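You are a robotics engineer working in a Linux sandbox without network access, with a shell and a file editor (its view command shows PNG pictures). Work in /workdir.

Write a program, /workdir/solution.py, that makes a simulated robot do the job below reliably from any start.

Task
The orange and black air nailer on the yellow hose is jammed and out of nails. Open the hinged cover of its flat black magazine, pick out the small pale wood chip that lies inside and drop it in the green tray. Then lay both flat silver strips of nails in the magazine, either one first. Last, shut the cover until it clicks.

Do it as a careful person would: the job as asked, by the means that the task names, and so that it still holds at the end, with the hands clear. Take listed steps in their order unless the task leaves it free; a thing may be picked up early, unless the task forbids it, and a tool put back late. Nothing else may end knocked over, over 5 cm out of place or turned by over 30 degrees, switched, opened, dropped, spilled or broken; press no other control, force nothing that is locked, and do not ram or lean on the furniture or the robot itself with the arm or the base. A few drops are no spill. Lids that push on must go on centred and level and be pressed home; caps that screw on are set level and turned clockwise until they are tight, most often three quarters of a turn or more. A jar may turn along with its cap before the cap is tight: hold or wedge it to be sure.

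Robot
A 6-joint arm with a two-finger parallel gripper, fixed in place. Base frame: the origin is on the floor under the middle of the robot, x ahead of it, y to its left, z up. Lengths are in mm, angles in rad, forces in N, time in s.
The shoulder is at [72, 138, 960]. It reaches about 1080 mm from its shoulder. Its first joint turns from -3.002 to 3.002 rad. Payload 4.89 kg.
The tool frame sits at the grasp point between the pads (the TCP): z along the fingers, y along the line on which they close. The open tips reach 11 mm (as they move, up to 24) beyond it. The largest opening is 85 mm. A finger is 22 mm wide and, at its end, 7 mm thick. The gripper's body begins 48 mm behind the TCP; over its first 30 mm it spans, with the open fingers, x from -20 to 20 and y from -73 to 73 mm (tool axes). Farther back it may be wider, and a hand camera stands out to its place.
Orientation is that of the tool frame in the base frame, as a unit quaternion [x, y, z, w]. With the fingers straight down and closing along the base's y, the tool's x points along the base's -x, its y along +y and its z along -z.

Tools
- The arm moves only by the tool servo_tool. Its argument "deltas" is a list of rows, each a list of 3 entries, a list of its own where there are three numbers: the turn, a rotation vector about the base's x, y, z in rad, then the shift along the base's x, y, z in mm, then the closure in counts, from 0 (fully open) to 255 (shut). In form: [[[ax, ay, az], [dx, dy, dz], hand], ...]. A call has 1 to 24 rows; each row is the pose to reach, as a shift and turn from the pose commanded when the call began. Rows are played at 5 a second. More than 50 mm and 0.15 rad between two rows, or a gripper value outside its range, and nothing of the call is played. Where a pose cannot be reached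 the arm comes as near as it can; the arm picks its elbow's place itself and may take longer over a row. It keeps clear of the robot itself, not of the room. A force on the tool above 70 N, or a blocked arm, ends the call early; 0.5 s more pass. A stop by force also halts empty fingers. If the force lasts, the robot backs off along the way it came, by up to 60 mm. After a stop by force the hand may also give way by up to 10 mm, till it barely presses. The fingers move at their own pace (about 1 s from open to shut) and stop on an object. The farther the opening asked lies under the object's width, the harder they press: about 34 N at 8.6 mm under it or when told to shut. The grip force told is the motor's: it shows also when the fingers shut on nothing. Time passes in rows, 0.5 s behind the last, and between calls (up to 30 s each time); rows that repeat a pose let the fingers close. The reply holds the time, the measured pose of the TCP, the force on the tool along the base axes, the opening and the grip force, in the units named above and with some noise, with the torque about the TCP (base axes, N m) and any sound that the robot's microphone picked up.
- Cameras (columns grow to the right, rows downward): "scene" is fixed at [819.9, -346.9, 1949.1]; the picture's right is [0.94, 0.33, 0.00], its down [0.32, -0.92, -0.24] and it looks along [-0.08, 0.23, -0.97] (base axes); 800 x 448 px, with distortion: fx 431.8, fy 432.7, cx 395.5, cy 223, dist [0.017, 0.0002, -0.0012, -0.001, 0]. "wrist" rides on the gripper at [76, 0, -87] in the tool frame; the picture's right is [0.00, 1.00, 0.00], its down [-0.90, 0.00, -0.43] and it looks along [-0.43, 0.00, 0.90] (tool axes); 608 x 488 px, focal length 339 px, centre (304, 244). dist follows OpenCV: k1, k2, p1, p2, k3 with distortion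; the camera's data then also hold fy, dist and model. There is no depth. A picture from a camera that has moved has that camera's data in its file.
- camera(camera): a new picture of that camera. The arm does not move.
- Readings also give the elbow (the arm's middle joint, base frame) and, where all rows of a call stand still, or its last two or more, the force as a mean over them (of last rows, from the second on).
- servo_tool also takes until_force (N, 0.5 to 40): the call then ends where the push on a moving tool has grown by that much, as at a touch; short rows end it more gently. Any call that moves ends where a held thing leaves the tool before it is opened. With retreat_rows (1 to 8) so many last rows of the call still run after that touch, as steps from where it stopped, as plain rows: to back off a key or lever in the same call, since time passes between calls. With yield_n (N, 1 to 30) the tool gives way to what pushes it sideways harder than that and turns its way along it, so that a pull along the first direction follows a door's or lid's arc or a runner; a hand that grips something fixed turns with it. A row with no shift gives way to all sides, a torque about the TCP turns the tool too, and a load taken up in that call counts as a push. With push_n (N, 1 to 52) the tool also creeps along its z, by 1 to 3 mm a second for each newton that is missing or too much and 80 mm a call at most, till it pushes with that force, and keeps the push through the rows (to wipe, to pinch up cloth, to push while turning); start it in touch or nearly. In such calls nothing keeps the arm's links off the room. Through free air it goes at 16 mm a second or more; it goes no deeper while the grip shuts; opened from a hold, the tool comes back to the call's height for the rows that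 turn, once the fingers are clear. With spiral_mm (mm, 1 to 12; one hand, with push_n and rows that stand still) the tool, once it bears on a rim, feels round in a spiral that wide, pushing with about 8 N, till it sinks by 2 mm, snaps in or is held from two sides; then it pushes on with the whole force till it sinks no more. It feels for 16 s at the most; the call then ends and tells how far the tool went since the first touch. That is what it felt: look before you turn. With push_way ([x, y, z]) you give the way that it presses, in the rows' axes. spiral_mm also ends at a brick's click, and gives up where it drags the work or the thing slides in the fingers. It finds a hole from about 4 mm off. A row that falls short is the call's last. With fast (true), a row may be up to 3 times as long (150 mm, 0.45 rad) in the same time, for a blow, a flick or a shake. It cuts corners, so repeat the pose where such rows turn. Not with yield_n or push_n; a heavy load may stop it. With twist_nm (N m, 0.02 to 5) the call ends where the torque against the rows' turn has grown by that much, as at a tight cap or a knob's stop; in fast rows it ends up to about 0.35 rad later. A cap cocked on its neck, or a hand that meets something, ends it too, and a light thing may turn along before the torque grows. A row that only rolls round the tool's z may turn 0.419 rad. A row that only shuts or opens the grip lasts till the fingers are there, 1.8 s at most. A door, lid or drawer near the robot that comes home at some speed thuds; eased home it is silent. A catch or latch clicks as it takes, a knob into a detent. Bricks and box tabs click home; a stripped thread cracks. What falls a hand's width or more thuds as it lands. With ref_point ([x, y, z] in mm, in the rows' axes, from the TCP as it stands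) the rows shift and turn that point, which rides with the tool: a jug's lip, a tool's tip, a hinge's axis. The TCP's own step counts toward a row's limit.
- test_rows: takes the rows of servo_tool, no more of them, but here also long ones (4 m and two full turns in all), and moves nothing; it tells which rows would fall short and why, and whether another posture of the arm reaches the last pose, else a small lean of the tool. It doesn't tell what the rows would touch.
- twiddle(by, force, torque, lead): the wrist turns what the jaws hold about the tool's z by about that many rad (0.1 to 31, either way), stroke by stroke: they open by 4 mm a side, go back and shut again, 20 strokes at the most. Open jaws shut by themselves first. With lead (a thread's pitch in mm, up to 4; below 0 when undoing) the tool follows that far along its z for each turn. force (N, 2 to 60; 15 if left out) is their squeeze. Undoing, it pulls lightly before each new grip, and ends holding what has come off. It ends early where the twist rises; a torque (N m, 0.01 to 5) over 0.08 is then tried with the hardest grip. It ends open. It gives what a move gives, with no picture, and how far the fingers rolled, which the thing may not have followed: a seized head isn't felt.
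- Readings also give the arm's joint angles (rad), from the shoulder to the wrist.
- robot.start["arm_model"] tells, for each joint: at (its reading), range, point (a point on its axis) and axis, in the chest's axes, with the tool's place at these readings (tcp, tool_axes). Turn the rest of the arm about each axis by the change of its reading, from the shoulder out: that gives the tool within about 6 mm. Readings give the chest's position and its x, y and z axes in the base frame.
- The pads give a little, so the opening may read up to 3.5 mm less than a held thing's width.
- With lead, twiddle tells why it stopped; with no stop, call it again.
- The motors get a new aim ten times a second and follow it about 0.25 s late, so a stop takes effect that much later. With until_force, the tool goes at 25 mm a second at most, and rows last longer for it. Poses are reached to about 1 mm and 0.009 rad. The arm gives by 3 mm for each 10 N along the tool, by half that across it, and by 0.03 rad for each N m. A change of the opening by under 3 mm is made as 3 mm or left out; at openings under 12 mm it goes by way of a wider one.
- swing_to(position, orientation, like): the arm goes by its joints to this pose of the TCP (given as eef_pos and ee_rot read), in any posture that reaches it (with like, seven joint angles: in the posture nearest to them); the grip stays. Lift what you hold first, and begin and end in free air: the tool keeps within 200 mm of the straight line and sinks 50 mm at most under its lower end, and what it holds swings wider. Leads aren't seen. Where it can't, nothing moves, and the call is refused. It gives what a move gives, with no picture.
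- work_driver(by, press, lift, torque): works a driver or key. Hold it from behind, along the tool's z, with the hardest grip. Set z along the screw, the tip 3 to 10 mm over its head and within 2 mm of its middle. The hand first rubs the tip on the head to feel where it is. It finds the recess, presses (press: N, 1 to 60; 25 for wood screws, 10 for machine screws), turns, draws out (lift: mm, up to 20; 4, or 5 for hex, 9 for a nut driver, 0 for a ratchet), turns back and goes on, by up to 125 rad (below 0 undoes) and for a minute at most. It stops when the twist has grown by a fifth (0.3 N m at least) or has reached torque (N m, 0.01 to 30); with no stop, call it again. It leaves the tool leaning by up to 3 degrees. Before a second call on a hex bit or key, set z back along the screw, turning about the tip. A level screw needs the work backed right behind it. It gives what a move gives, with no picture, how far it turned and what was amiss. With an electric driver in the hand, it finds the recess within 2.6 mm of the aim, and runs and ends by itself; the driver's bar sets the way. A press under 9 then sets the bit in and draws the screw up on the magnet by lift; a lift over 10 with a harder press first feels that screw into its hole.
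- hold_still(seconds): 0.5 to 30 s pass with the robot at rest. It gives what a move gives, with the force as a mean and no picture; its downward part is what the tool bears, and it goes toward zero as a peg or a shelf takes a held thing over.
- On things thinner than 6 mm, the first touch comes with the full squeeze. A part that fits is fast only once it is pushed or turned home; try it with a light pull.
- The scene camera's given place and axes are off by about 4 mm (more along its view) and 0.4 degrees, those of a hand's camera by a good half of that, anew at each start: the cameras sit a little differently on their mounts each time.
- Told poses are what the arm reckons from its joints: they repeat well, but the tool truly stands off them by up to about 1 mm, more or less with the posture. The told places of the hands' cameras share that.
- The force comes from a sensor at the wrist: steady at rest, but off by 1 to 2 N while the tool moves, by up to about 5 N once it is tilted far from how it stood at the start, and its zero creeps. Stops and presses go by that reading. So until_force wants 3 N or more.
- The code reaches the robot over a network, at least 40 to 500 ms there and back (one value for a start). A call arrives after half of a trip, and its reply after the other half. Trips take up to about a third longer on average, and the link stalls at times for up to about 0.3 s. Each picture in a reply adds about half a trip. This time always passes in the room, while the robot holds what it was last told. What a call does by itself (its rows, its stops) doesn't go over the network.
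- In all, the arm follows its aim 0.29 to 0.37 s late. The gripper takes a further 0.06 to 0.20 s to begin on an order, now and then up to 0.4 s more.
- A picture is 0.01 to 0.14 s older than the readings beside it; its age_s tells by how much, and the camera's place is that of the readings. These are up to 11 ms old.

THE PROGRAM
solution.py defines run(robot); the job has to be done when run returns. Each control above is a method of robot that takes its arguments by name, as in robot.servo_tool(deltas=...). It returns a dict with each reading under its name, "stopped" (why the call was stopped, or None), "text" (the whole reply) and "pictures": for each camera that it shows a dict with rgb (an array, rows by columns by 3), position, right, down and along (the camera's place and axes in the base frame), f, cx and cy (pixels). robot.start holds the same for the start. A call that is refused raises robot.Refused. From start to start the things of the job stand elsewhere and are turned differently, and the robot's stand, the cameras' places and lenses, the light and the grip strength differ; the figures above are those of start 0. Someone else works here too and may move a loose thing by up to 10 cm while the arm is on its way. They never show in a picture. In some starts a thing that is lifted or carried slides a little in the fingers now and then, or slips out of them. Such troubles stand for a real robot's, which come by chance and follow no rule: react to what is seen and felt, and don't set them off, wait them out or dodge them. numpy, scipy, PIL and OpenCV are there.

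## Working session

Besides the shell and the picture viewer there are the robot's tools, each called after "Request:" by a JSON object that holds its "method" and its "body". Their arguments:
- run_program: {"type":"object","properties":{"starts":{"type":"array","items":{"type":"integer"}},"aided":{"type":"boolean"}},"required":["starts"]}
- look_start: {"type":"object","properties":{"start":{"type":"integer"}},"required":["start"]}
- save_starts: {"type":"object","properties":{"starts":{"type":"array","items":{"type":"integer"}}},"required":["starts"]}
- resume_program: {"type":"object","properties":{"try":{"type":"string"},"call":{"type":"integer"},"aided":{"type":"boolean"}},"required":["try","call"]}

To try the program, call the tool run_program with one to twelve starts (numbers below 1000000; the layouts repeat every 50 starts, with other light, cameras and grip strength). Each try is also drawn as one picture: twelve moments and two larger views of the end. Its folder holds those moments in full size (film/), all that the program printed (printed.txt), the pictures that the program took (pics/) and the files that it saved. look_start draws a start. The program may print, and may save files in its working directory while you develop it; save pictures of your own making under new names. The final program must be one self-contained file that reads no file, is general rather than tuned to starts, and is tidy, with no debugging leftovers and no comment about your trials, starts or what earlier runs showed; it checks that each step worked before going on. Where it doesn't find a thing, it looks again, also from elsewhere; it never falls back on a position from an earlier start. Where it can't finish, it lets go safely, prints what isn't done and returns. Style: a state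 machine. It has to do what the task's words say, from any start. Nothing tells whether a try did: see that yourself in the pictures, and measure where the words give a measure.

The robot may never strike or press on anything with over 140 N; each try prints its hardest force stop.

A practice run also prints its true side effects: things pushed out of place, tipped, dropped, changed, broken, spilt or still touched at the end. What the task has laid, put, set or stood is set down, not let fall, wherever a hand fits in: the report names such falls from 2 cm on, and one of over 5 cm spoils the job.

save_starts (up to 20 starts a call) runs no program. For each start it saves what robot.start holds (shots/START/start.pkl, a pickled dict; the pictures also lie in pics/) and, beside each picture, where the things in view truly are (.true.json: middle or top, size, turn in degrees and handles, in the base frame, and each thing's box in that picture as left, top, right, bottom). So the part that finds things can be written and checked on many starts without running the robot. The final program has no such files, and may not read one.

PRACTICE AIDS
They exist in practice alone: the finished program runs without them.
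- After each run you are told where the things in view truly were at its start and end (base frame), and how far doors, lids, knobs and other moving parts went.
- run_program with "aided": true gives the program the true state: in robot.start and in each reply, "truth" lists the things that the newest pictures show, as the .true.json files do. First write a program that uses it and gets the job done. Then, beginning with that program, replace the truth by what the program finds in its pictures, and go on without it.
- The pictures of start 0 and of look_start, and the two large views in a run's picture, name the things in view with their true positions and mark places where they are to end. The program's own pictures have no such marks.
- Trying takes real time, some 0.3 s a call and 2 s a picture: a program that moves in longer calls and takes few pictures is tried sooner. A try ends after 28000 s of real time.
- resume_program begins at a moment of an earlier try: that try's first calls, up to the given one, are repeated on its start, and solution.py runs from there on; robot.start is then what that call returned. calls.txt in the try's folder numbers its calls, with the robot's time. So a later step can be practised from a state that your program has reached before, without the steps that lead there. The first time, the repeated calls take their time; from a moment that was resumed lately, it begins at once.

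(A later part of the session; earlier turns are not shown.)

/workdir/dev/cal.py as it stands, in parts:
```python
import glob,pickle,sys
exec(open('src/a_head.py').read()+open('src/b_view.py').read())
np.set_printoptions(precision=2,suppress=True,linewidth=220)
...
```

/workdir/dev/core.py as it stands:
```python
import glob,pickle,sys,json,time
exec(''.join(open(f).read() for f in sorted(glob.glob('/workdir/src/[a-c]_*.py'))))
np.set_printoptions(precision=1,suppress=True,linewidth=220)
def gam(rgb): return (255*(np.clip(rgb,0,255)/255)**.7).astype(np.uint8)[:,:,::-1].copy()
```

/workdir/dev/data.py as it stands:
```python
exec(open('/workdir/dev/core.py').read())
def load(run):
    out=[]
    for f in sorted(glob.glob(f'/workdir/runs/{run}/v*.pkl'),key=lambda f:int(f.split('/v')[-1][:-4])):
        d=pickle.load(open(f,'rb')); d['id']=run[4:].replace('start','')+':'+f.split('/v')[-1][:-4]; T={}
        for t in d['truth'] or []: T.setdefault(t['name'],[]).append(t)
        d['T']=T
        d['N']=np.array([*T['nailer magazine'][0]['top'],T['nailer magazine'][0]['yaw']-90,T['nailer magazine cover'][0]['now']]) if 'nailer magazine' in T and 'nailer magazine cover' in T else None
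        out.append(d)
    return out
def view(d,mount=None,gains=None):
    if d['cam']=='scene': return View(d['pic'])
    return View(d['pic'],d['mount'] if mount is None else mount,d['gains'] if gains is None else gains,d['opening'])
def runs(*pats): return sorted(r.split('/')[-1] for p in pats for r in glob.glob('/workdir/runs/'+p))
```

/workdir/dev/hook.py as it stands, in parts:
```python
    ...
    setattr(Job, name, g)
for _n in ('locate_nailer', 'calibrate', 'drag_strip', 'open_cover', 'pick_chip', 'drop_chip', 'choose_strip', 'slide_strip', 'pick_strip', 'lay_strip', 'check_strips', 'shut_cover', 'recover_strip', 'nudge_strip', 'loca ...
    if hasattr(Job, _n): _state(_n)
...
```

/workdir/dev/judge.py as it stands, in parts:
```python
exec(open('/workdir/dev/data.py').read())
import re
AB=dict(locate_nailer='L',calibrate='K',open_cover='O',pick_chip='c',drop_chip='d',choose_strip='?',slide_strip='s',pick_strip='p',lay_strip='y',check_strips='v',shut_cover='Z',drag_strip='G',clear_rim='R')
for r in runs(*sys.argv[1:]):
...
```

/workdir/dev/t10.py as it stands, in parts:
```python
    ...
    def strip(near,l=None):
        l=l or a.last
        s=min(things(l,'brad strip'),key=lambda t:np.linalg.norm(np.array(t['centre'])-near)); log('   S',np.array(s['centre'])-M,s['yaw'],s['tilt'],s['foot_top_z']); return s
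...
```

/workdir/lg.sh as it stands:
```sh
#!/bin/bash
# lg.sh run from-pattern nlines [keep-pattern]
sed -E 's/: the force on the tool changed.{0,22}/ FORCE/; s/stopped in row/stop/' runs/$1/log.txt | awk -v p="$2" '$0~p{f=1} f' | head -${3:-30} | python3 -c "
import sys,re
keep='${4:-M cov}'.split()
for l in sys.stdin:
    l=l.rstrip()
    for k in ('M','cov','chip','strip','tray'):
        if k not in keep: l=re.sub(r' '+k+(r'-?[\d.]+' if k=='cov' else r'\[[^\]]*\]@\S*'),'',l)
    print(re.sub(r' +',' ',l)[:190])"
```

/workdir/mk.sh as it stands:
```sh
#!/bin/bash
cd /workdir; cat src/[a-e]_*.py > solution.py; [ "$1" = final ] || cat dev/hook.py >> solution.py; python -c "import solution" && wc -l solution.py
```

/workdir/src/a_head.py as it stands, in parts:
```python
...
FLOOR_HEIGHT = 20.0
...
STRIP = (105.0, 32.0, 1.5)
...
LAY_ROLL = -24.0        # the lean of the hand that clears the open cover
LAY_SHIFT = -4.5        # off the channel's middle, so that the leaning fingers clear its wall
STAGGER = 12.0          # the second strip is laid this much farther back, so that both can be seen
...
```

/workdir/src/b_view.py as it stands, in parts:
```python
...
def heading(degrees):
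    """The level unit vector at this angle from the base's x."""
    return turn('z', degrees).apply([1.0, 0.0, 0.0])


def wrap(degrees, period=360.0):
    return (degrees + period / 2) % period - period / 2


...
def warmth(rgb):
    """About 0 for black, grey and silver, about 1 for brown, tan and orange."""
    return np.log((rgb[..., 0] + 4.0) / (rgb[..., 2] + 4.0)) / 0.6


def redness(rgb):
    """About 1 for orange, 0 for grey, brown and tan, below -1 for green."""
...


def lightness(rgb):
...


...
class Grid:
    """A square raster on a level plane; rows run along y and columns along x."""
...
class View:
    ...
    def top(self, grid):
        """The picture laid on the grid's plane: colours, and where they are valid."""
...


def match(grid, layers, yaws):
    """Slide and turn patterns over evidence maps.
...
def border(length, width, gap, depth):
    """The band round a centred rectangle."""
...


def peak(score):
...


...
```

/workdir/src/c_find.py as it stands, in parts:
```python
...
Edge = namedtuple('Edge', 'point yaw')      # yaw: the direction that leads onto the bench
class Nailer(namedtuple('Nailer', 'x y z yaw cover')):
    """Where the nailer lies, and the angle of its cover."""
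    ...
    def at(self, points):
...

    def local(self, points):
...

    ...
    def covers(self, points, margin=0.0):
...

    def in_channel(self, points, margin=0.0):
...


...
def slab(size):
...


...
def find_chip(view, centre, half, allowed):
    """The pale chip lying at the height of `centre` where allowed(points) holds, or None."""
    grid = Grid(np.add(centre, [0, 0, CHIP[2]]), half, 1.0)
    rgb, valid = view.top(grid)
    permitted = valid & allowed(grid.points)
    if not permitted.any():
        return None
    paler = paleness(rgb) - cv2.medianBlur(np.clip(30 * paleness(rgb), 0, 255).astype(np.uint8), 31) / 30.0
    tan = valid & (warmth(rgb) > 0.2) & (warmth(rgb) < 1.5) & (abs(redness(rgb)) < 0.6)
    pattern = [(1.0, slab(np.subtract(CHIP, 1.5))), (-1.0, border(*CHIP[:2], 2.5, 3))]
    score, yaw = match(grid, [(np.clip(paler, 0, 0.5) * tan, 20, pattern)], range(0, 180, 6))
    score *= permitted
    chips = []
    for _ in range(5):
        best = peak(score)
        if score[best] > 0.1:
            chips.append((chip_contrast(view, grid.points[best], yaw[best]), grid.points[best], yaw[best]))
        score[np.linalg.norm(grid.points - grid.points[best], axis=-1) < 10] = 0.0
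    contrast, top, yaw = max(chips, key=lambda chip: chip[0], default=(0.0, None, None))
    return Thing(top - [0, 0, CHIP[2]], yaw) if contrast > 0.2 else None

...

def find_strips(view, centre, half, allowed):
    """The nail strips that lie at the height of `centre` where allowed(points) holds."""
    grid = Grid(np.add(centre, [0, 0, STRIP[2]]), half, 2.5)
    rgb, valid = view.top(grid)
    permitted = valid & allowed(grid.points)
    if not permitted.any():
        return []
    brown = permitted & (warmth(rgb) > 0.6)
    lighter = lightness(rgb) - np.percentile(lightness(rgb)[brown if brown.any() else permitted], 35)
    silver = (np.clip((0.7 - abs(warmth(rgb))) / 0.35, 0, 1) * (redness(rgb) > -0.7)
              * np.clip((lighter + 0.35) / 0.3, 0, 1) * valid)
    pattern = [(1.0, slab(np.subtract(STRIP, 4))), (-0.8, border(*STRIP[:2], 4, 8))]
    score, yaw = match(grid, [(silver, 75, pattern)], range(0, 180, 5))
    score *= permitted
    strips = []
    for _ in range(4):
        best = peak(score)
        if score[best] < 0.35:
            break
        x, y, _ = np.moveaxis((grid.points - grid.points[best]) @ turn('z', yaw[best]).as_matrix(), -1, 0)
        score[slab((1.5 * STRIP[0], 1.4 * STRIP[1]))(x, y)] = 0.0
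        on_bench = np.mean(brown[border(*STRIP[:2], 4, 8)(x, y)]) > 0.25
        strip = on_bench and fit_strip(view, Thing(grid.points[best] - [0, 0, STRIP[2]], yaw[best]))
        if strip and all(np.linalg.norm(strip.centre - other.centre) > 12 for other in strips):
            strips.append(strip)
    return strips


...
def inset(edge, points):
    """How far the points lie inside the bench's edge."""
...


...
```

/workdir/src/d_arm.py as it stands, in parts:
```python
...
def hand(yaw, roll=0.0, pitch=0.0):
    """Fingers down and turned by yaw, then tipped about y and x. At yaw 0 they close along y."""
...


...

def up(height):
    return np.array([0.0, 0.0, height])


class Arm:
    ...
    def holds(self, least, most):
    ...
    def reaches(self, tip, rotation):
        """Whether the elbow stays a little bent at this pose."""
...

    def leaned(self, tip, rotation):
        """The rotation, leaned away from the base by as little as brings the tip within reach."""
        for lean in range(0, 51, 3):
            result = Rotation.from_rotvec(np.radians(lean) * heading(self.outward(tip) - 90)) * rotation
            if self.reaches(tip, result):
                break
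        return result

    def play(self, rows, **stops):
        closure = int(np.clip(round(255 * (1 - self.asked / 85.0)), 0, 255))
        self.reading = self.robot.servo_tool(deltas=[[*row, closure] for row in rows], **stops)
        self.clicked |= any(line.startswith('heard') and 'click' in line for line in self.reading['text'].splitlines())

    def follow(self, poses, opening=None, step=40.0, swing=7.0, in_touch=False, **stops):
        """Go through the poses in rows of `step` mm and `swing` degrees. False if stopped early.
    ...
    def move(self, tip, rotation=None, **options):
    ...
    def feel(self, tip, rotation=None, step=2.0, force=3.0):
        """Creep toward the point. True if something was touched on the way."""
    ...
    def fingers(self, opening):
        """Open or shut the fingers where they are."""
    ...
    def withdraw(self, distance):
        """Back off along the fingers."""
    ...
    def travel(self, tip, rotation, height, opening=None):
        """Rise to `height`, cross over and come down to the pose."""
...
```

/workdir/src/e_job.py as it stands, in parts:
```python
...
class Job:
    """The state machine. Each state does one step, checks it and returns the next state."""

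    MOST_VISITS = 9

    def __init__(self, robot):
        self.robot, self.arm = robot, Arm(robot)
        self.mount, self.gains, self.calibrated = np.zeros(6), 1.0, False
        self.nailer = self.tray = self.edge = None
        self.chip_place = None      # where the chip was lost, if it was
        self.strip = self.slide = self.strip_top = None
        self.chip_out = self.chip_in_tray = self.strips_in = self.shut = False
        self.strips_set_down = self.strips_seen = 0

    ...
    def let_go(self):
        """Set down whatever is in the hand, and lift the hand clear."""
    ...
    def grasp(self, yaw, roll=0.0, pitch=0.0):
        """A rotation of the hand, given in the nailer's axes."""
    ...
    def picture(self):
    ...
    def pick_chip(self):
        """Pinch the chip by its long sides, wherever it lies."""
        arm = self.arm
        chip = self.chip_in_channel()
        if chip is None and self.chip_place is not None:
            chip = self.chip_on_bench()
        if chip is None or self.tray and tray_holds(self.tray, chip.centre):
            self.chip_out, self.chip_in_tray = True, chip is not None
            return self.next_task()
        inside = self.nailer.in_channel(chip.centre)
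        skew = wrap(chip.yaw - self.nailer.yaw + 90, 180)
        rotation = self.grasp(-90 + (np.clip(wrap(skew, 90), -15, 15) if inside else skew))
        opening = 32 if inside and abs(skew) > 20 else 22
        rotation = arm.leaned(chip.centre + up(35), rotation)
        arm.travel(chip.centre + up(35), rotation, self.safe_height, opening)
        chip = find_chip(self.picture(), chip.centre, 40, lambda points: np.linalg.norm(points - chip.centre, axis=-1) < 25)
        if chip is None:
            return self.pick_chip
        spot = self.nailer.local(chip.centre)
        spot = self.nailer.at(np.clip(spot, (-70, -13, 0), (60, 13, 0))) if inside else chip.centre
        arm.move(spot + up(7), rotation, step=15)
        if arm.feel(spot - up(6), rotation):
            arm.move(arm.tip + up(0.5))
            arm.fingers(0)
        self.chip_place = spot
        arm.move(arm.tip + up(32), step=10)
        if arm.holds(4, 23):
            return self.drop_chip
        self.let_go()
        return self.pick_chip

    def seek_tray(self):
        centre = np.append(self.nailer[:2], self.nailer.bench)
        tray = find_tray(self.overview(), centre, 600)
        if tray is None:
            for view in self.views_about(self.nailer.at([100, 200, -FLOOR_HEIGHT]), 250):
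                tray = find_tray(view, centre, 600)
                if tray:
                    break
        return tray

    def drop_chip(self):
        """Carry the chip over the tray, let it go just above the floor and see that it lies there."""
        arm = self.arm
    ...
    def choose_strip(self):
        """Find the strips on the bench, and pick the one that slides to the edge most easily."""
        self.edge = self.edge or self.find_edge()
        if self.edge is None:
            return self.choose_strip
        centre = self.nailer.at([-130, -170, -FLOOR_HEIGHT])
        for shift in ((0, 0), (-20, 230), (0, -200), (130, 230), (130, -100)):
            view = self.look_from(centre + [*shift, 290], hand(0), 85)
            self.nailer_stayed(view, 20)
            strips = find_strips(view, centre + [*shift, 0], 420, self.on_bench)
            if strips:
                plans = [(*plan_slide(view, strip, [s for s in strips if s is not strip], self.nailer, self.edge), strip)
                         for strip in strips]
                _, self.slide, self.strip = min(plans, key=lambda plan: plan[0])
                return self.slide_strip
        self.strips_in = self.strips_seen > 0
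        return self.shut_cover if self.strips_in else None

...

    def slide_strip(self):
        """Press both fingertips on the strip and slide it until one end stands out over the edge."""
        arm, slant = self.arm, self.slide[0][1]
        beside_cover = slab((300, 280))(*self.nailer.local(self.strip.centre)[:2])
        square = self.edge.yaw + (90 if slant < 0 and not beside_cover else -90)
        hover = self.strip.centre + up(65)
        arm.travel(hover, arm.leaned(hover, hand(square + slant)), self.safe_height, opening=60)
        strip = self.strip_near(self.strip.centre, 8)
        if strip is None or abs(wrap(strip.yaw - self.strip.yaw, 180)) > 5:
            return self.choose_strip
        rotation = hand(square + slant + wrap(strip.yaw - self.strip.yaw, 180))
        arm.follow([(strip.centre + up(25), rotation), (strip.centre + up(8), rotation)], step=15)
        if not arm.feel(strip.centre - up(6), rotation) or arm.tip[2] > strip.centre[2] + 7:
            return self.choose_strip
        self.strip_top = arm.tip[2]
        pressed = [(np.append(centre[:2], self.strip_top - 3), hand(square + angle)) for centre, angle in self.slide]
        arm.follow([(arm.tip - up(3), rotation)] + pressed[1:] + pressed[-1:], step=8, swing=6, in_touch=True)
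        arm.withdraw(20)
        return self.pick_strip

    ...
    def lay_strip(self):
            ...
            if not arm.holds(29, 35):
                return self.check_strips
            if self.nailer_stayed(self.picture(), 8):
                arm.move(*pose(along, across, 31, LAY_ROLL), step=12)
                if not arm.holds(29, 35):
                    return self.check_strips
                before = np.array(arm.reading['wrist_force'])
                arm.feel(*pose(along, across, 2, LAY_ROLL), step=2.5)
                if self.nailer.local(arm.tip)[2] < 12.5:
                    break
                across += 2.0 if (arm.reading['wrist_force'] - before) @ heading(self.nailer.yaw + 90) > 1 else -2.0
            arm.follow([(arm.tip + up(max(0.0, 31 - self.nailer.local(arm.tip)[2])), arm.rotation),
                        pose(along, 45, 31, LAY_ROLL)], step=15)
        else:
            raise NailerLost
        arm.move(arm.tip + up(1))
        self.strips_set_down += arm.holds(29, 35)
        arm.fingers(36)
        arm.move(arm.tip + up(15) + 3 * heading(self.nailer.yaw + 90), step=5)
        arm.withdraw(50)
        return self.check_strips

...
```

```bash
cd /workdir; for r in 50 51 54 58; do grep -h -B1 "stopped" runs/016_start$r/log.txt | grep -A1 -- "-4\.\|-5\.\|-3\." | grep -B1 "w 3[12].*force" | sed -E 's/stopped.*changed//; s/(M|cov|chip|tray)[^ ]* ?([-0-9]+, )*[^ ]*@[^ ]*//g' | cut -c1-170; done; for r in 50 54 55 57 58; do echo $r; awk '/STATE slide/{s=1} /STATE lay|STATE choose/{s=0} s' runs/016_start$r/log.txt | grep "find_strips" | tr -d '\n' | sed -E 's/ +/ /g; s/find_strips//g'; echo; grep -h "find_bench_edge\|plan_slide" runs/016_start$r/log.txt | tr -d '\n' | sed -E 's/ +/ /g'; echo; done
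```

```text
  #83 t162 [-39.8  -4.3  31. ] yaw0 F [0.2 1.3 0.5] w 32.0 g 25.5 cov95.0 strip[768, -446, 881]@-166/0 strip[815, -201, 931]@91/25 
  #84 t165 [-39.5  -4.8  12.1] yaw0 F [-0.5 -0.2  1.1] w 32.0 g 25.7  by as much  cov95.0 strip[768, -446, 881]@-166/0 strip[815, -202, 912]@90/24 
--
  #138 t277 [-28.4  -4.7  29.9] yaw0 F [-0.5  1.   0.9] w 32.0 g 24.4 cov95.0 strip[813, -205, 901]@89/0 strip[826, -200, 934]@-90/24 
  #139 t280 [-28.3  -5.2  10.3] yaw1 F [ 0.  -0.8  1.1] w 32.0 g 24.5  by as much  cov95.0 strip[813, -205, 901]@90/0 strip[826, -200, 915]@-90/24 
  #73 t152 [-40.2  -4.7  30.5] yaw0 F [ 1.1  2.4 -0.9] w 32.0 g 17.9 cov95.0 strip[739, -404, 881]@79/0 strip[813, -149, 934]@-90/24 
  #74 t154 [-39.8  -5.   12.5] yaw0 F [ 1.1  2.7 -0.5] w 32.0 g 17.6  by as much  cov95.0 strip[739, -404, 881]@79/0 strip[813, -150, 916]@-90/24 
--
  #103 t221 [-27.5  -4.   31.3] yaw1 F [1.7 2.5 0.1] w 32.0 g 17.5 cov95.0 strip[812, -154, 901]@-90/0 strip[826, -148, 936]@91/23 
  #104 t224 [-27.4  -5.1  12.2] yaw1 F [ 1.5  1.6 -1.1] w 32.0 g 17.8  by as much  cov95.0 strip[812, -154, 901]@-90/0 strip[826, -148, 917]@91/24 
  #71 t116 [-40.4  -5.1  29.9] yaw0 F [ 0.5  0.6 -0.9] w 32.0 g 21.9 cov94.9 strip[799, -351, 881]@103/0 strip[863, -150, 934]@-90/24 
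  #72 t118 [-39.7  -5.6  10.9] yaw0 F [ 0.8 -1.4 -0.6] w 32.0 g 21.9  by as much  cov94.9 strip[799, -351, 881]@103/0 strip[863, -150, 915]@-90/25 
--
  #112 t190 [-27.8  -4.6  30.8] yaw1 F [ 0.5  1.  -1. ] w 32.0 g 21.5 cov95.0 strip[862, -154, 901]@-91/0 strip[875, -148, 935]@90/24 
  #113 t193 [-27.4  -5.2  12.1] yaw0 F [ 0.2 -0.2 -1. ] w 32.0 g 21.7  by as much  cov95.0 strip[862, -154, 901]@-91/0 strip[875, -148, 916]@90/24 
  #85 t145 [-40.   -5.   31.4] yaw-0 F [-0.5 -0.4  1. ] w 32.1 g 18.0 cov95.0 strip[629, -455, 881]@-39/0 strip[814, -200, 936]@-90/24 
  #86 t148 [-40.   -5.7   9.5] yaw-0 F [-0.7 -1.5  1.1] w 32.1 g 18.0  by as much  cov95.0 strip[629, -455, 881]@-39/0 strip[814, -201, 914]@-90/24 
--
  #126 t219 [-28.2  -5.   29.5] yaw0 F [-0.7 -0.1  1. ] w 32.1 g 17.4 cov95.0 strip[813, -205, 901]@-90/0 strip[826, -200, 934]@-89/23 
  #127 t222 [-27.8  -5.   10.5] yaw0 F [-0.7 -1.5  1.1] w 32.1 g 18.0  by as much  cov95.0 strip[813, -205, 901]@-90/0 strip[826, -200, 915]@-90/24 
50
  [[ 640.8 -421.6 879.3]@36.2]  [[ 600.5 -425.2 879.3]@13.9]  [[ 599.8 -425.9 879.3]@13.5]  [[ 598.2 -426.6 879.3]@1.9]  [[ 769.1 -445.8 879.3]@-75.3]  [[ 599.5 -450.4 879.3]@-32.4]  [[ 598.9 -449.7 879.3]@-31.9]  [[ 598.9 -449.9 879.3]@-5.9]  [[ 598.1 -449.5 879.3]@-5.3]  [[ 599.1 -450.7 879.3]@-0.7]
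 find_bench_edge [ 582.6 -318.5 879.3]@0.5 find_bench_edge [ 581.6 -318.5 879.3]@0.2 plan_slide (47, 44, array([ 598.3, -502.2, 879.3])) plan_slide (13, 15, array([ 597.8, -423.6, 879.3])) plan_slide (45, 44, array([ 598.2, -487.3, 879.3])) plan_slide (4, 5, array([ 597.8, -426.4, 879.3])) plan_slide (42, 44, array([ 597.9, -447.2, 879.3])) plan_slide (9, 6, array([ 597.9, -451.1, 879.3])) plan_slide (1, 3, array([ 597.9, -450.4, 879.3]))
54
  [[ 674.7 -292.2 878.9]@6.4]  [[ 646.8 -291.5 878.9]@-0.0]  [[ 798.6 -351.6 878.9]@13.0]  [[ 650.9 -347.3 878.9]@8.4]  [[ 650.5 -347.7 878.9]@8.4]  [[ 647.1 -349.4 878.9]@0.7]
 find_bench_edge [ 631.2 -267.5 878.9]@0.0 find_bench_edge [ 631.2 -267.5 878.9]@0.0 plan_slide (32, 34, array([ 646.2, -351.3, 878.9])) plan_slide (7, 9, array([ 646.2, -291.4, 878.9])) plan_slide (32, 34, array([ 646.2, -351.8, 878.9])) plan_slide (2, 4, array([ 646.2, -348. , 878.9]))
55
  [[ 629.9 -268.7 878.8]@59.9]  [[ 600.8 -265. 878.8]@9.8]  [[ 600.1 -265.2 878.8]@9.3]  [[ 599.1 -264.4 878.8]@1.7]  [[ 608.1 -469.9 878.8]@-83.4]  [[ 602. -473.2 878.8]@-13.5]  [[ 601. -472. 878.8]@-13.2]  [[ 599.2 -473.1 878.8]@-0.2]
 find_bench_edge [ 582.9 -267. 878.8]@0.0 find_bench_edge [ 582.9 -267. 878.8]@0.0 plan_slide (13, 15, array([ 597.9, -267.9, 878.8])) plan_slide (13, 15, array([ 597.9, -468.7, 878.8])) plan_slide (13, 15, array([ 597.9, -468.6, 878.8])) plan_slide (2, 4, array([ 597.9, -264.4, 878.8])) plan_slide (13, 15, array([ 597.9, -468.3, 878.8])) plan_slide (4, 5, array([ 597.9, -471.9, 878.8]))
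57
  [[ 364. -533.5 879.3]@74.9]  [[ 348.8 -533.8 879.3]@38.5]  [[ 348.4 -534. 879.3]@38.4]  [[ 346.7 -533.8 879.3]@3.8]  [[ 439.7 -614.7 879.3]@1.0]  [[ 349.8 -614. 879.3]@0.8]
 find_bench_edge [ 331.1 -516.4 879.3]@0.0 find_bench_edge [ 332.1 -516.4 879.3]@0.2 plan_slide (20, 22, array([ 346.8, -619.3, 879.3])) plan_slide (12, 14, array([ 346.6, -533. , 879.3])) plan_slide (20, 22, array([ 346.8, -614.2, 879.3])) plan_slide (11, 7, array([ 346.6, -533.6, 879.3])) plan_slide (20, 22, array([ 346.8, -614.1, 879.3]))
58
  [[ 633.4 -285. 878. ]@-51.3]  [[ 601. -286.9 878. ]@-4.6]  [[ 600.7 -286.5 878. ]@-4.3]  [[ 596.9 -286.7 878. ]@-1.0]  [[ 629.2 -455.6 878. ]@50.9]  [[ 603.5 -448.6 878. ]@15.2]  [[ 603.1 -448.9 878. ]@15.1]  [[ 596.9 -447.9 878. ]@0.3]
 find_bench_edge [ 581.5 -318.1 878. ]@0.0 find_bench_edge [ 582.5 -318.1 878. ]@-0.2 plan_slide (13, 15, array([ 597.1, -285.4, 878. ])) plan_slide (13, 15, array([ 596.7, -455. , 878. ])) plan_slide (13, 15, array([ 596.7, -454.8, 878. ])) plan_slide (2, 4, array([ 597.1, -286.6, 878. ])) plan_slide (13, 15, array([ 596.7, -454.5, 878. ])) plan_slide (4, 5, array([ 596.7, -448.4, 878. ]))
```

```bash
cd /workdir; cat > dev/t11.py <<'E'
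exec(open('dev/data.py').read())
D=load('016_start67'); N=Nailer(*D[23]['nailer']); edge=Edge(np.array([580,-300,880.]),0)
ims=[]
for d,sh in ((D[23],(0,0)),(D[25],(0,-200))):
    v=view(d); c=N.at([-130,-170,-20])+[*sh,0]
    grid=Grid(c+[0,0,1.5],420,2.5); rgb,valid=v.top(grid); permitted=valid&(inset(edge,grid.points)>0)&~N.covers(grid.points)
    brown = permitted & (warmth(rgb) > 0.6)
    lighter = lightness(rgb) - np.percentile(lightness(rgb)[brown if brown.any() else permitted], 35)
    silver = (np.clip((0.7 - abs(warmth(rgb))) / 0.35, 0, 1) * (redness(rgb) > -0.7)* np.clip((lighter + 0.35) / 0.3, 0, 1) * valid)
    pattern = [(1.0, slab(np.subtract(STRIP, 4))), (-0.8, border(*STRIP[:2], 4, 8))]
    score, yaw = match(grid, [(silver, 75, pattern)], range(0, 180, 5)); score*=permitted
    near=np.linalg.norm(grid.points[...,:2]-[594,-583],axis=-1)<10
    print(score[near].max(),score.max(),grid.points[peak(score)],lighter[near].mean(),warmth(rgb)[near].mean())
    ims.append(np.hstack([gam(rgb),cv2.cvtColor((silver*255).astype(np.uint8),8),cv2.cvtColor((np.clip(score,0,1)*255).astype(np.uint8),8)]))
cv2.imwrite('v/a.png',np.vstack(ims))
E
python dev/t11.py; grep find_bench_edge runs/016_start67/log.txt
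```

```text
0.61599493 0.67155814 [ 711.7 -690.8  881.6] 0.4090999 0.007852505
0.0 0.9089382 [ 724.2 -973.3  881.6] -2.635193 0.0
      find_bench_edge [ 580.9 -319.   880.1]@0.0
      find_bench_edge [ 580.9 -319.   880.1]@0.0
```

View /workdir/v/a.png

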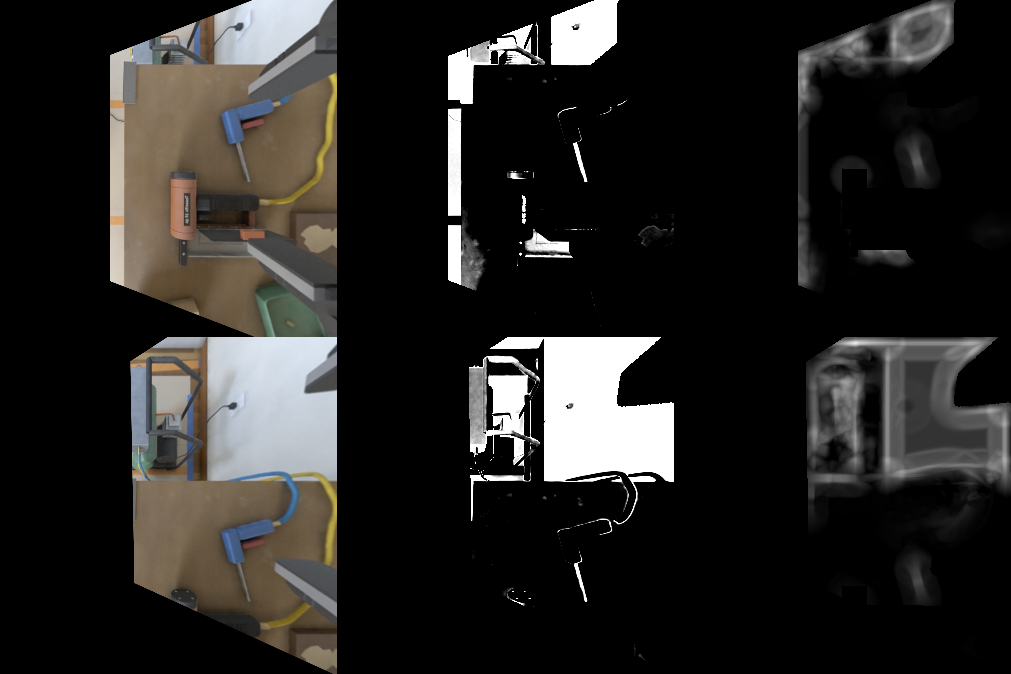

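```bash
cd /workdir; for r in 50 57; do awk '/STATE slide/{s=1} /STATE pick_strip|STATE choose/{s=0} s' runs/016_start$r/log.txt | grep -v "find_str\|PIC" | sed -E 's/: the force on the tool changed.{0,22}/ FORCE/; s/(M|chip|tray)\[[^]]*\]@[^ ]*//g; s/cov[-0-9.]*//; s/ +/ /g' | cut -c1-170 | awk '/STATE/{n=0} {n++; if(n==1||n==4||n==5||n==6) print}' ; done; grep -n "press\|60" dev/t9.py dev/t10.py | head -20
```

```text
STATE slide_strip
 #59 t111 [-180.8 -223. -17.6] yaw-54 F [0. 0.5 1.1] w 60.5 g 0.2 stopped in row 5 FORCE
 #60 t116 [-224. -225.4 -17.8] yaw-89 F [1.8 0.9 6.4] w 60.9 g 1.6 strip[600, -425, 881]@104/0 strip[768, -446, 881]@-166/0 
 #61 t118 [-224.8 -224.7 -0.5] yaw-89 F [-0.3 0.1 -0.2] w 60.5 g 0.0 strip[599, -425, 881]@104/0 strip[768, -446, 881]@-166/0 
STATE slide_strip
 #71 t136 [-222.4 -226.6 -17.5] yaw-76 F [-0.3 0.1 1.8] w 60.5 g 0.2 stopped in row 6 FORCE
 #72 t139 [-224.5 -227.6 -17.6] yaw-90 F [-1.2 -0.3 6.6] w 60.9 g 1.3 strip[597, -427, 881]@92/0 strip[768, -446, 881]@-166/0 
 #73 t141 [-224.5 -227.4 -1. ] yaw-90 F [ 0.1 0.2 -0.1] w 60.5 g 0.1 
STATE slide_strip
 #99 t194 [ -53.7 -248.5 -17.7] yaw15 F [-0.2 -0.2 1.4] w 60.5 g 0.4 stopped in row 6 FORCE
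 #100 t199 [-167.5 -249.2 -17.6] yaw15 F [2.3 0.7 6.5] w 60.9 g 0.8 strip[655, -448, 881]@-166/0 strip[813, -205, 901]@89/0 
 #101 t205 [-208.3 -248.5 -17.7] yaw90 F [-0.4 0.7 7. ] w 60.9 g 0.9 strip[615, -450, 881]@-123/0 strip[813, -205, 901]@89/0 
STATE slide_strip
 #113 t227 [-223.4 -251.3 -17.7] yaw58 F [-0.7 0.2 2.2] w 59.8 g 0.2 stopped in row 6 FORCEstrip[599, -450, 881]@-123/0 strip[813, -205, 901]@89/0 
 #114 t230 [-224. -252.2 -17.9] yaw90 F [1.9 0.5 6.6] w 60.5 g 1.5 strip[598, -450, 881]@-96/0 strip[813, -205, 901]@89/0 
 #115 t232 [-225.4 -252.2 -1.1] yaw90 F [-0.4 0.2 0.4] w 59.8 g 0.1 
STATE slide_strip
 #125 t251 [-224.5 -250.5 -17.5] yaw85 F [-0.4 0.1 1. ] w 60.5 g 0.4 stopped in row 5 FORCE
 #126 t253 [-223.9 -251.4 -17.8] yaw90 F [0.8 1. 6.9] w 60.9 g 1.2 strip[598, -450, 881]@-91/0 strip[813, -205, 901]@89/0 
 #127 t254 [-224.9 -251.8 -1. ] yaw90 F [-0.6 0.3 -0.2] w 60.5 g 0.0 
STATE slide_strip
 #59 t110 [-207. -136. -17.8] yaw-15 F [-0.3 0. 1. ] w 60.4 g 1.0 stopped in row 7 FORCE
 #60 t116 [-224.6 -135.2 -18. ] yaw-90 F [2.4 0.1 5.5] w 61.2 g 1.5 strip[349, -535, 881]@-52/0 strip[440, -615, 881]@91/0 
 #61 t118 [-224.7 -134.5 -0.9] yaw-90 F [0. 0.4 0. ] w 60.4 g 0.2 
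STATE slide_strip
 #71 t135 [-222.5 -136.4 -18. ] yaw-51 F [-0.2 0.2 1. ] w 60.0 g 0.3 stopped in row 5 FORCE
 #72 t139 [-225. -136. -18.2] yaw-90 F [-0.6 1.4 7. ] w 60.8 g 0.8 strip[346, -535, 881]@-86/0 strip[440, -615, 881]@91/0 
 #73 t140 [-225.2 -134.8 -0.6] yaw-90 F [-0.2 0.3 -0.1] w 60.0 g 0.2 strip[346, -534, 881]@-86/0 strip[440, -615, 881]@91/0 
STATE slide_strip
 #99 t195 [-132.8 -218.8 -17.7] yaw-89 F [-0.3 0.2 1. ] w 60.4 g 0.3 stopped in row 6 FORCE
 #100 t200 [-225.4 -217.3 -18.2] yaw-90 F [ 1.3 -0.3 4.8] w 60.8 g 0.5 strip[350, -615, 881]@91/0 strip[563, -403, 901]@-90/0 
 #101 t202 [-225.6 -216.9 -0.9] yaw-90 F [-0.2 -0.1 -0.5] w 60.4 g 0.1 strip[349, -615, 881]@91/0 strip[563, -403, 901]@-90/0 
dev/t9.py:5:    a.go(M+[-60,0,210],ori(0)); a.pic()
dev/t9.py:25:    for t in (50,60,75,85,92,96,100,104):
dev/t9.py:41:    tr=np.array(things(S,'sorting tray')[0]['centre']); rad=tr[:2]-[60,0]; rad/=np.linalg.norm(rad); az=np.degrees(np.arctan2(rad[1],rad[0]))
dev/t9.py:52:    a.go(M+[-130,-200,260],ori(0)); a.pic()
dev/t9.py:84:    for t in (95,85,75,60,45,30,20,10,5):
dev/t9.py:87:    l=a.by([0,0,-12],step=1,until_force=15,tag='press'); brief(l,['cover'])
dev/t10.py:8:        c=np.array(st['centre']); c[2]=880; phi=(st['yaw']+180)%180-90; end=90 if phi<0 else -90; R=ori(phi+end); W=60
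dev/t10.py:13:            a.path([(a.cmd[0],ori(phi+end+60))],astep=.1,cont=True); strip(c)
dev/t10.py:23:        a.path([(a.p+[30,0,10],ori(0)),(M+[-190,100,45],ori(0)),(M+[-36,80,60],ori(0))]); a.pic(); strip(a.p)
dev/t10.py:39:    l=a.by([0,0,-12],step=1,until_force=15,tag='press'); brief(l,['cover'])
```

```bash
cd /workdir; ./lg.sh 016_start52 "STATE drop_chip" 78 "chip" | grep -v track_nailer | cut -c1-130; echo; ./lg.sh 016_start58 "STATE drop_chip" 14 "chip"| cut -c1-130
```

```text
STATE drop_chip
 PIC 13 scene chip[872, -197, 934]@-90/0
 find_tray [1083.6 50.8 879.1]@160.0
 #40 t84 [ 0.3 69.5 39.5] yaw-90 F [0. 0.3 0. ] w 8.0 g 28.8 chip[871, -128, 940]@-90/0
 #41 t87 [161.3 204.5 39.7] yaw-130 F [ 1.1 -0.1 1.1] w 0.0 g 23.5 heard: thud stop 8: the held thing left the tool; the commande 
 #42 t88 [147.9 202.2 67. ] yaw-130 F [1.6 0. 0.3] w 0.0 g 23.0
 #43 t90 [148.2 202.2 109.9] yaw-130 F [ 1. -0.1 0.2] w 0.0 g 23.9
STATE pick_chip
 #44 t93 [ 0.3 10. 115.2] yaw-90 F [-0.2 0.3 -0.3] w 30.1 g 0.1
 PIC 14 wrist
 find_chip None
 #46 t100 [ 0.5 10.3 114.7] yaw77 F [0.2 0.3 0.1] w 30.1 g 0.0
 #47 t101 [ 0.5 10.3 114.7] yaw90 F [ 0.3 0.1 -0.2] w 30.1 g 0.1
 PIC 15 wrist chip[1010, -33, 881]@-160/0
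 find_chip None
 #49 t107 [161.2 204.8 130.2] yaw0 F [ 1. -0.2 0.8] w 30.1 g 0.0
 PIC 16 wrist chip[1010, -33, 881]@-160/0
 find_chip [1011.6 -32.7 879.1]@18.0
 #51 t114 [141.7 163. 109.4] yaw-161 F [0.9 0.2 1. ] w 22.1 g 0.1
 #52 t116 [141.7 162.7 14.9] yaw-161 F [0.7 0.3 0.6] w 22.1 g 0.0
 PIC 17 wrist chip[1010, -33, 881]@-160/0
 find_chip [1010.6 -32.7 879.1]@18.0
 #54 t118 [140.9 163.7 -13.1] yaw-161 F [0.7 0.4 0.7] w 22.1 g 0.0
 #55 t120 [140.4 163.8 -14.9] yaw-161 F [ 0.9 -0.2 1.5] w 22.1 g 0.0 stop 4 FORCE
 #56 t121 [140.5 163.9 -14.9] yaw-161 F [ 0.6 -0.2 0.8] w 22.1 g 0.1
 #57 t122 [140.3 163.8 -14.9] yaw-161 F [0.1 0.2 1.2] w 0.0 g 23.5 stop 3: the held thing left the tool; the commande chip[1015, -
 #58 t124 [140.4 163.9 17.1] yaw-161 F [0.7 0. 0.1] w 0.0 g 23.6
 #59 t126 [132.9 164. 45.9] yaw-161 F [ 0.6 -0.1 0.2] w 0.0 g 23.1
 #60 t128 [132.3 163.7 109.4] yaw-161 F [1. 0.4 0.1] w 0.0 g 23.4
STATE pick_chip
 #61 t131 [ 0.4 10.4 116. ] yaw-90 F [0.1 0.7 0.5] w 30.1 g 0.0
 PIC 18 wrist
 find_chip None
 #63 t138 [ 0.3 10.4 114.8] yaw77 F [0.2 0.3 0.2] w 30.1 g 0.0
 #64 t140 [ 0.3 10.2 114.9] yaw90 F [0.3 0.1 0.3] w 30.1 g 0.0
 PIC 19 wrist chip[1015, -36, 881]@-163/0
 find_chip None
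 #66 t145 [139.9 163.6 130.2] yaw0 F [ 0.7 -0.1 0.5] w 30.1 g 0.0
 PIC 20 wrist chip[1015, -36, 881]@-163/0
 find_chip [1015.6 -35.7 879.1]@18.0
 #68 t152 [145.3 160.2 109.5] yaw-161 F [1. 0.2 0.6] w 22.1 g 0.1
 #69 t154 [145.6 160.4 14.4] yaw-161 F [0.9 0. 1. ] w 22.1 g 0.1
 PIC 21 wrist chip[1015, -36, 881]@-163/0
 find_chip [1015.6 -35.7 879.1]@18.0
 #71 t157 [145.7 159.9 -12.5] yaw-161 F [ 0.8 -0.1 0.6] w 22.1 g 0.1
 #72 t158 [145.9 159.9 -15. ] yaw-161 F [ 0.8 -0.1 1.4] w 22.1 g 0.0 stop 3 FORCE
 #73 t160 [146. 159.9 -14.9] yaw-161 F [ 0.6 -0.1 1.2] w 22.1 g 0.0
 #74 t162 [146. 159.9 -15.3] yaw-161 F [0.8 0. 1.2] w 8.0 g 29.1 chip[1015, -37, 882]@-162/3
 #75 t164 [145.9 160. 17.1] yaw-161 F [0.8 0. 0.2] w 8.0 g 28.9 chip[1015, -37, 914]@-162/3
STATE drop_chip
 PIC 22 scene chip[1015, -37, 914]@-162/3
 find_tray [1115.6 30.7 879.1]@80.0
 #77 t166 [145.5 159.2 39.5] yaw-161 F [0.7 0.1 0.7] w 8.0 g 28.7 chip[1015, -38, 937]@-162/5
 #78 t168 [246.7 226.5 40.6] yaw-141 F [1.4 0. 1.5] w 0.0 g 23.3 stop 5: the held thing left the tool; the commande chip[1099, 84,
 #79 t170 [225.9 225.9 62.8] yaw-141 F [1.7 0.1 0.9] w 0.0 g 23.6
 #80 t171 [225.9 225.7 110.4] yaw-141 F [1.8 0.6 1.1] w 0.0 g 23.8
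STATE pick_chip
 #81 t175 [ 0.2 10.1 114.8] yaw-89 F [0.1 0.3 0.8] w 30.1 g 0.0
 PIC 23 wrist
 find_chip None
 #83 t182 [ 0.4 10. 114.6] yaw76 F [0.2 0.2 0.6] w 30.1 g 0.0
 #84 t184 [ 0.4 10. 114.7] yaw90 F [0.1 0.3 0.5] w 30.1 g 0.0
 PIC 24 wrist
 find_chip None
 #86 t189 [247. 227.2 129.8] yaw-1 F [1.8 0. 1.5] w 30.1 g 0.1
 PIC 25 wrist chip[1099, 84, 888]@108/90
 find_chip None
 #88 t194 [246.8 226. 130.2] yaw-89 F [ 2.1 -0.2 1.6] w 30.1 g 0.1
 PIC 26 wrist chip[1099, 84, 888]@108/90
 find_chip [1102.1 84.6 879.1]@114.0
STATE choose_strip
 #90 t200 [-120.8 -159.9 170.1] yaw-90 F [0.3 0.3 0.7] w 85.1 g 0.0

STATE drop_chip
 PIC 13 scene chip[820, -198, 934]@-90/0
 find_tray [1088.9 33.6 878. ]@90.0
 #40 t68 [-0.5 70. 40.3] yaw-90 F [-0.1 -0.7 0.1] w 8.0 g 22.9 chip[820, -128, 941]@-90/0
 #41 t71 [267.4 232.9 39.9] yaw-143 F [ 0. -0.8 1.1] w 8.0 g 22.9 chip[1089, 34, 941]@-143/33
 PIC 14 wrist chip[1089, 34, 941]@-143/33
 find_tray [1084.9 33.6 878. ]@90.0
 #43 t73 [267.2 232.8 -0.5] yaw-144 F [ 0.3 -1. 1.8] w 0.0 g 18.5 stop 8: the held thing left the tool; the commande chip[1108, 46
 #44 t75 [267.2 232.8 -0.6] yaw-144 F [ 0.3 -0.8 1.6] w 8.0 g 0.2
 #45 t76 [267.3 232.6 40.3] yaw-144 F [-0.2 -0.8 1. ] w 8.0 g 0.0
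 #46 t77 [267.4 232.7 69.2] yaw-143 F [ 0.3 -0.8 1.1] w 8.0 g 0.1
 #47 t79 [262.8 232.6 71.3] yaw-144 F [ 0.2 -0.9 1.4] w 70.8 g 0.0
 PIC 15 wrist chip[1108, 46, 885]@-159/0
 find_chip [1107.9 45.6 882. ]@24.0
```

```bash
cd /workdir; python - <<'E'
import pickle
st=pickle.load(open('shots/0/start.pkl','rb')); print(st['arm_model']['range'], st['arm_model']['at']); print([k for k in st])
E
cat runs/016_start52/calls.txt | sed -n '45,56p' | cut -c1-260; grep -n "test_rows" -r dev/*.py | head
```

```text
[[-2.96706, 2.96706], [-1.65806, 1.95477], [0.0, 0.0], [0.03491, 2.86234], [-1.15192, 4.76475], [-2.96706, 2.96706], [-3.05433, 3.05433]] [-0.08465, -0.2241, 0.0, 1.63136, 1.40796, 1.57097, -0.0843]
['stopped', 'text', 'time_s', 'eef_pos', 'ee_rot', 'wrist_force', 'moment', 'gripper_width', 'grasp_force', 'joint angles', 'elbow', 'chest position', 'chest axes', 'pictures', 'arm_model']
45 93.2 s camera
46 99.7 s servo_tool
47 101.4 s servo_tool
48 101.9 s camera
49 106.6 s servo_tool
50 107.1 s camera
51 113.8 s servo_tool
52 115.5 s servo_tool
53 116.0 s camera
54 117.8 s servo_tool
55 119.5 s servo_tool
56 120.8 s servo_tool
```

```bash
cd /workdir; cat > dev/ed.py <<'E'
class Ed:
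    def __init__(s,f): s.f='/workdir/src/'+f; s.s=open(s.f).read()
    def __enter__(s): return s
    def __exit__(s,t,*a):
        if t is None: open(s.f,'w').write(s.s)
    def rep(s,a,b):
        assert s.s.count(a)==1,(s.s.count(a),a); s.s=s.s.replace(a,b)
    def cut(s,a,b,new):
        i=s.s.index(a); j=s.s.index(b,i); s.s=s.s[:i]+new+s.s[j:]
E
python - <<'E'
exec(open('dev/ed.py').read())
with Ed('c_find.py') as e:
    e.rep('''    score *= permitted
    strips = []
    for _ in range(4):''','''    score *= permitted * np.minimum(cv2.blur(brown.astype(np.float32), (30, 30)) / 0.25, 1.0)
    strips = []
    for _ in range(8):''')
with Ed('a_head.py') as e:
    e.rep('LAY_SHIFT = -4.5','LAY_SHIFT = -5.2')
with Ed('d_arm.py') as e:
    e.cut('    def leaned','    def play','''    def leaned(self, tip, rotation, level=False):
        """The rotation, leaned away from the base by as little as brings the tip within reach.

        With `level` it leans about the closing line, so that both tips stay at one height.
        """
        axis, closing = heading(self.outward(tip) - 90), rotation.apply([0.0, 1.0, 0.0])
        if level:
            axis = np.copysign(1.0, axis @ closing) * closing
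        for lean in range(0, 51, 3):
            result = Rotation.from_rotvec(np.radians(lean) * axis) * rotation
            if self.reaches(tip, result):
                break
        return result

''')
    e.rep('''def up(height):''','''def lowest_corner(rotation):
    """From the middle of the fingertips to the part of them that a lean brings lowest."""
    across = rotation.apply([1.0, 0.0, 0.0])
    return -across * np.clip(40 * across[2], -7, 7)


def up(height):''')
with Ed('e_job.py') as e:
    e.cut('        inside = self.nailer.in_channel(chip.centre)','    def seek_tray','''        inside = self.nailer.in_channel(chip.centre)
        rotation, opening = self.chip_grasp(chip)
        arm.travel(chip.centre + up(35), rotation, self.safe_height, opening)
        seen = chip.centre
        chip = find_chip(self.picture(), seen, 40, lambda points: np.linalg.norm(points - seen, axis=-1) < 25)
        if chip is None:
            return self.pick_chip
        spot = chip.centre
        if inside:
            spot = self.nailer.at(np.clip(self.nailer.local(spot), (-70, -13, 0), (60, 13, 0)))
        self.chip_place = spot = spot - lowest_corner(rotation) * [1, 1, 0]
        arm.move(spot + up(14), rotation, step=15)
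        if arm.feel(spot - up(6), rotation):
            arm.move(arm.tip - up(0.5))
            arm.fingers(0)
        arm.move(arm.tip + up(32), step=10)
        if arm.holds(4, 23):
            return self.drop_chip
        self.let_go()
        return self.pick_chip

    def chip_grasp(self, chip):
        """The hand's rotation and opening for the chip: across it where walls and reach allow."""
        skew = wrap(chip.yaw - self.nailer.yaw + 90, 180)
        if self.nailer.in_channel(chip.centre):
            rotation, square = self.grasp(-90 + np.clip(wrap(skew, 90), -15, 15)), abs(skew) < 20
        elif self.arm.reaches(chip.centre + up(35), hand(0)):
            rotation, square = self.grasp(-90 + skew), True
        else:
            yaw = self.arm.outward(chip.centre) - 150
            rotation, square = hand(yaw + np.clip(wrap(chip.yaw - yaw, 90), -20, 20)), False
        return self.arm.leaned(chip.centre + up(35), rotation, level=True), 22 if square else 32

''')
    e.rep('''        centre = self.nailer.at([-130, -170, -FLOOR_HEIGHT])
        for shift in ((0, 0), (-20, 230), (0, -200), (130, 230), (130, -100)):''','''        centre = self.nailer.at([-150, -170, -FLOOR_HEIGHT])
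        for shift in ((0, 0), (-20, 230), (-60, -170), (150, 230), (130, -100)):''')
    e.rep('''                return self.slide_strip
''','''                return self.slide_strip if self.arm.reaches(self.strip.centre + up(25), hand(0)) else self.fetch_strip
''')
    e.rep('''    def slide_strip(self):''','''    def drag(self, start, shift, rotation):
        """Set the fingertips on what lies at `start`, and draw it along."""
        arm = self.arm
        start = start - lowest_corner(rotation) * [1, 1, 0]
        arm.travel(start + up(30), rotation, self.safe_height, opening=14)
        if arm.feel(start - up(8), rotation):
            pressed = arm.tip - up(3)
            arm.follow([(pressed, rotation), (pressed + shift, rotation)], step=6, in_touch=True)
        arm.withdraw(40)

    def fetch_strip(self):
        """Draw a strip that the upright hand can't reach toward the robot."""
        centre, outward = self.strip.centre, self.arm.outward(self.strip.centre)
        self.drag(centre, -50 * heading(outward), self.arm.leaned(centre + up(30), hand(outward - 160), level=True))
        return self.choose_strip

    def slide_strip(self):''')
    e.rep("self.safe_height, opening=60)","self.safe_height, opening=76)")
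    e.rep("self.strip_top - 3)","self.strip_top - 4)")
    e.rep("[(arm.tip - up(3), rotation)] + pressed","[(arm.tip - up(4), rotation)] + pressed")
    e.rep("[2] < 12.5:","[2] < 13.5:")
    e.rep('''        arm.move(arm.tip + up(1))
        self.strips_set''','''        self.strips_set''')
    e.rep("MOST_VISITS = 9","MOST_VISITS = 14")
s=open('dev/hook.py').read().replace("'drag_strip'","'fetch_strip'"); open('dev/hook.py','w').write(s)
E
sed -i "s/drag_strip='G'/fetch_strip='G'/" dev/judge.py; ./mk.sh
```

```text
1275 solution.py
```

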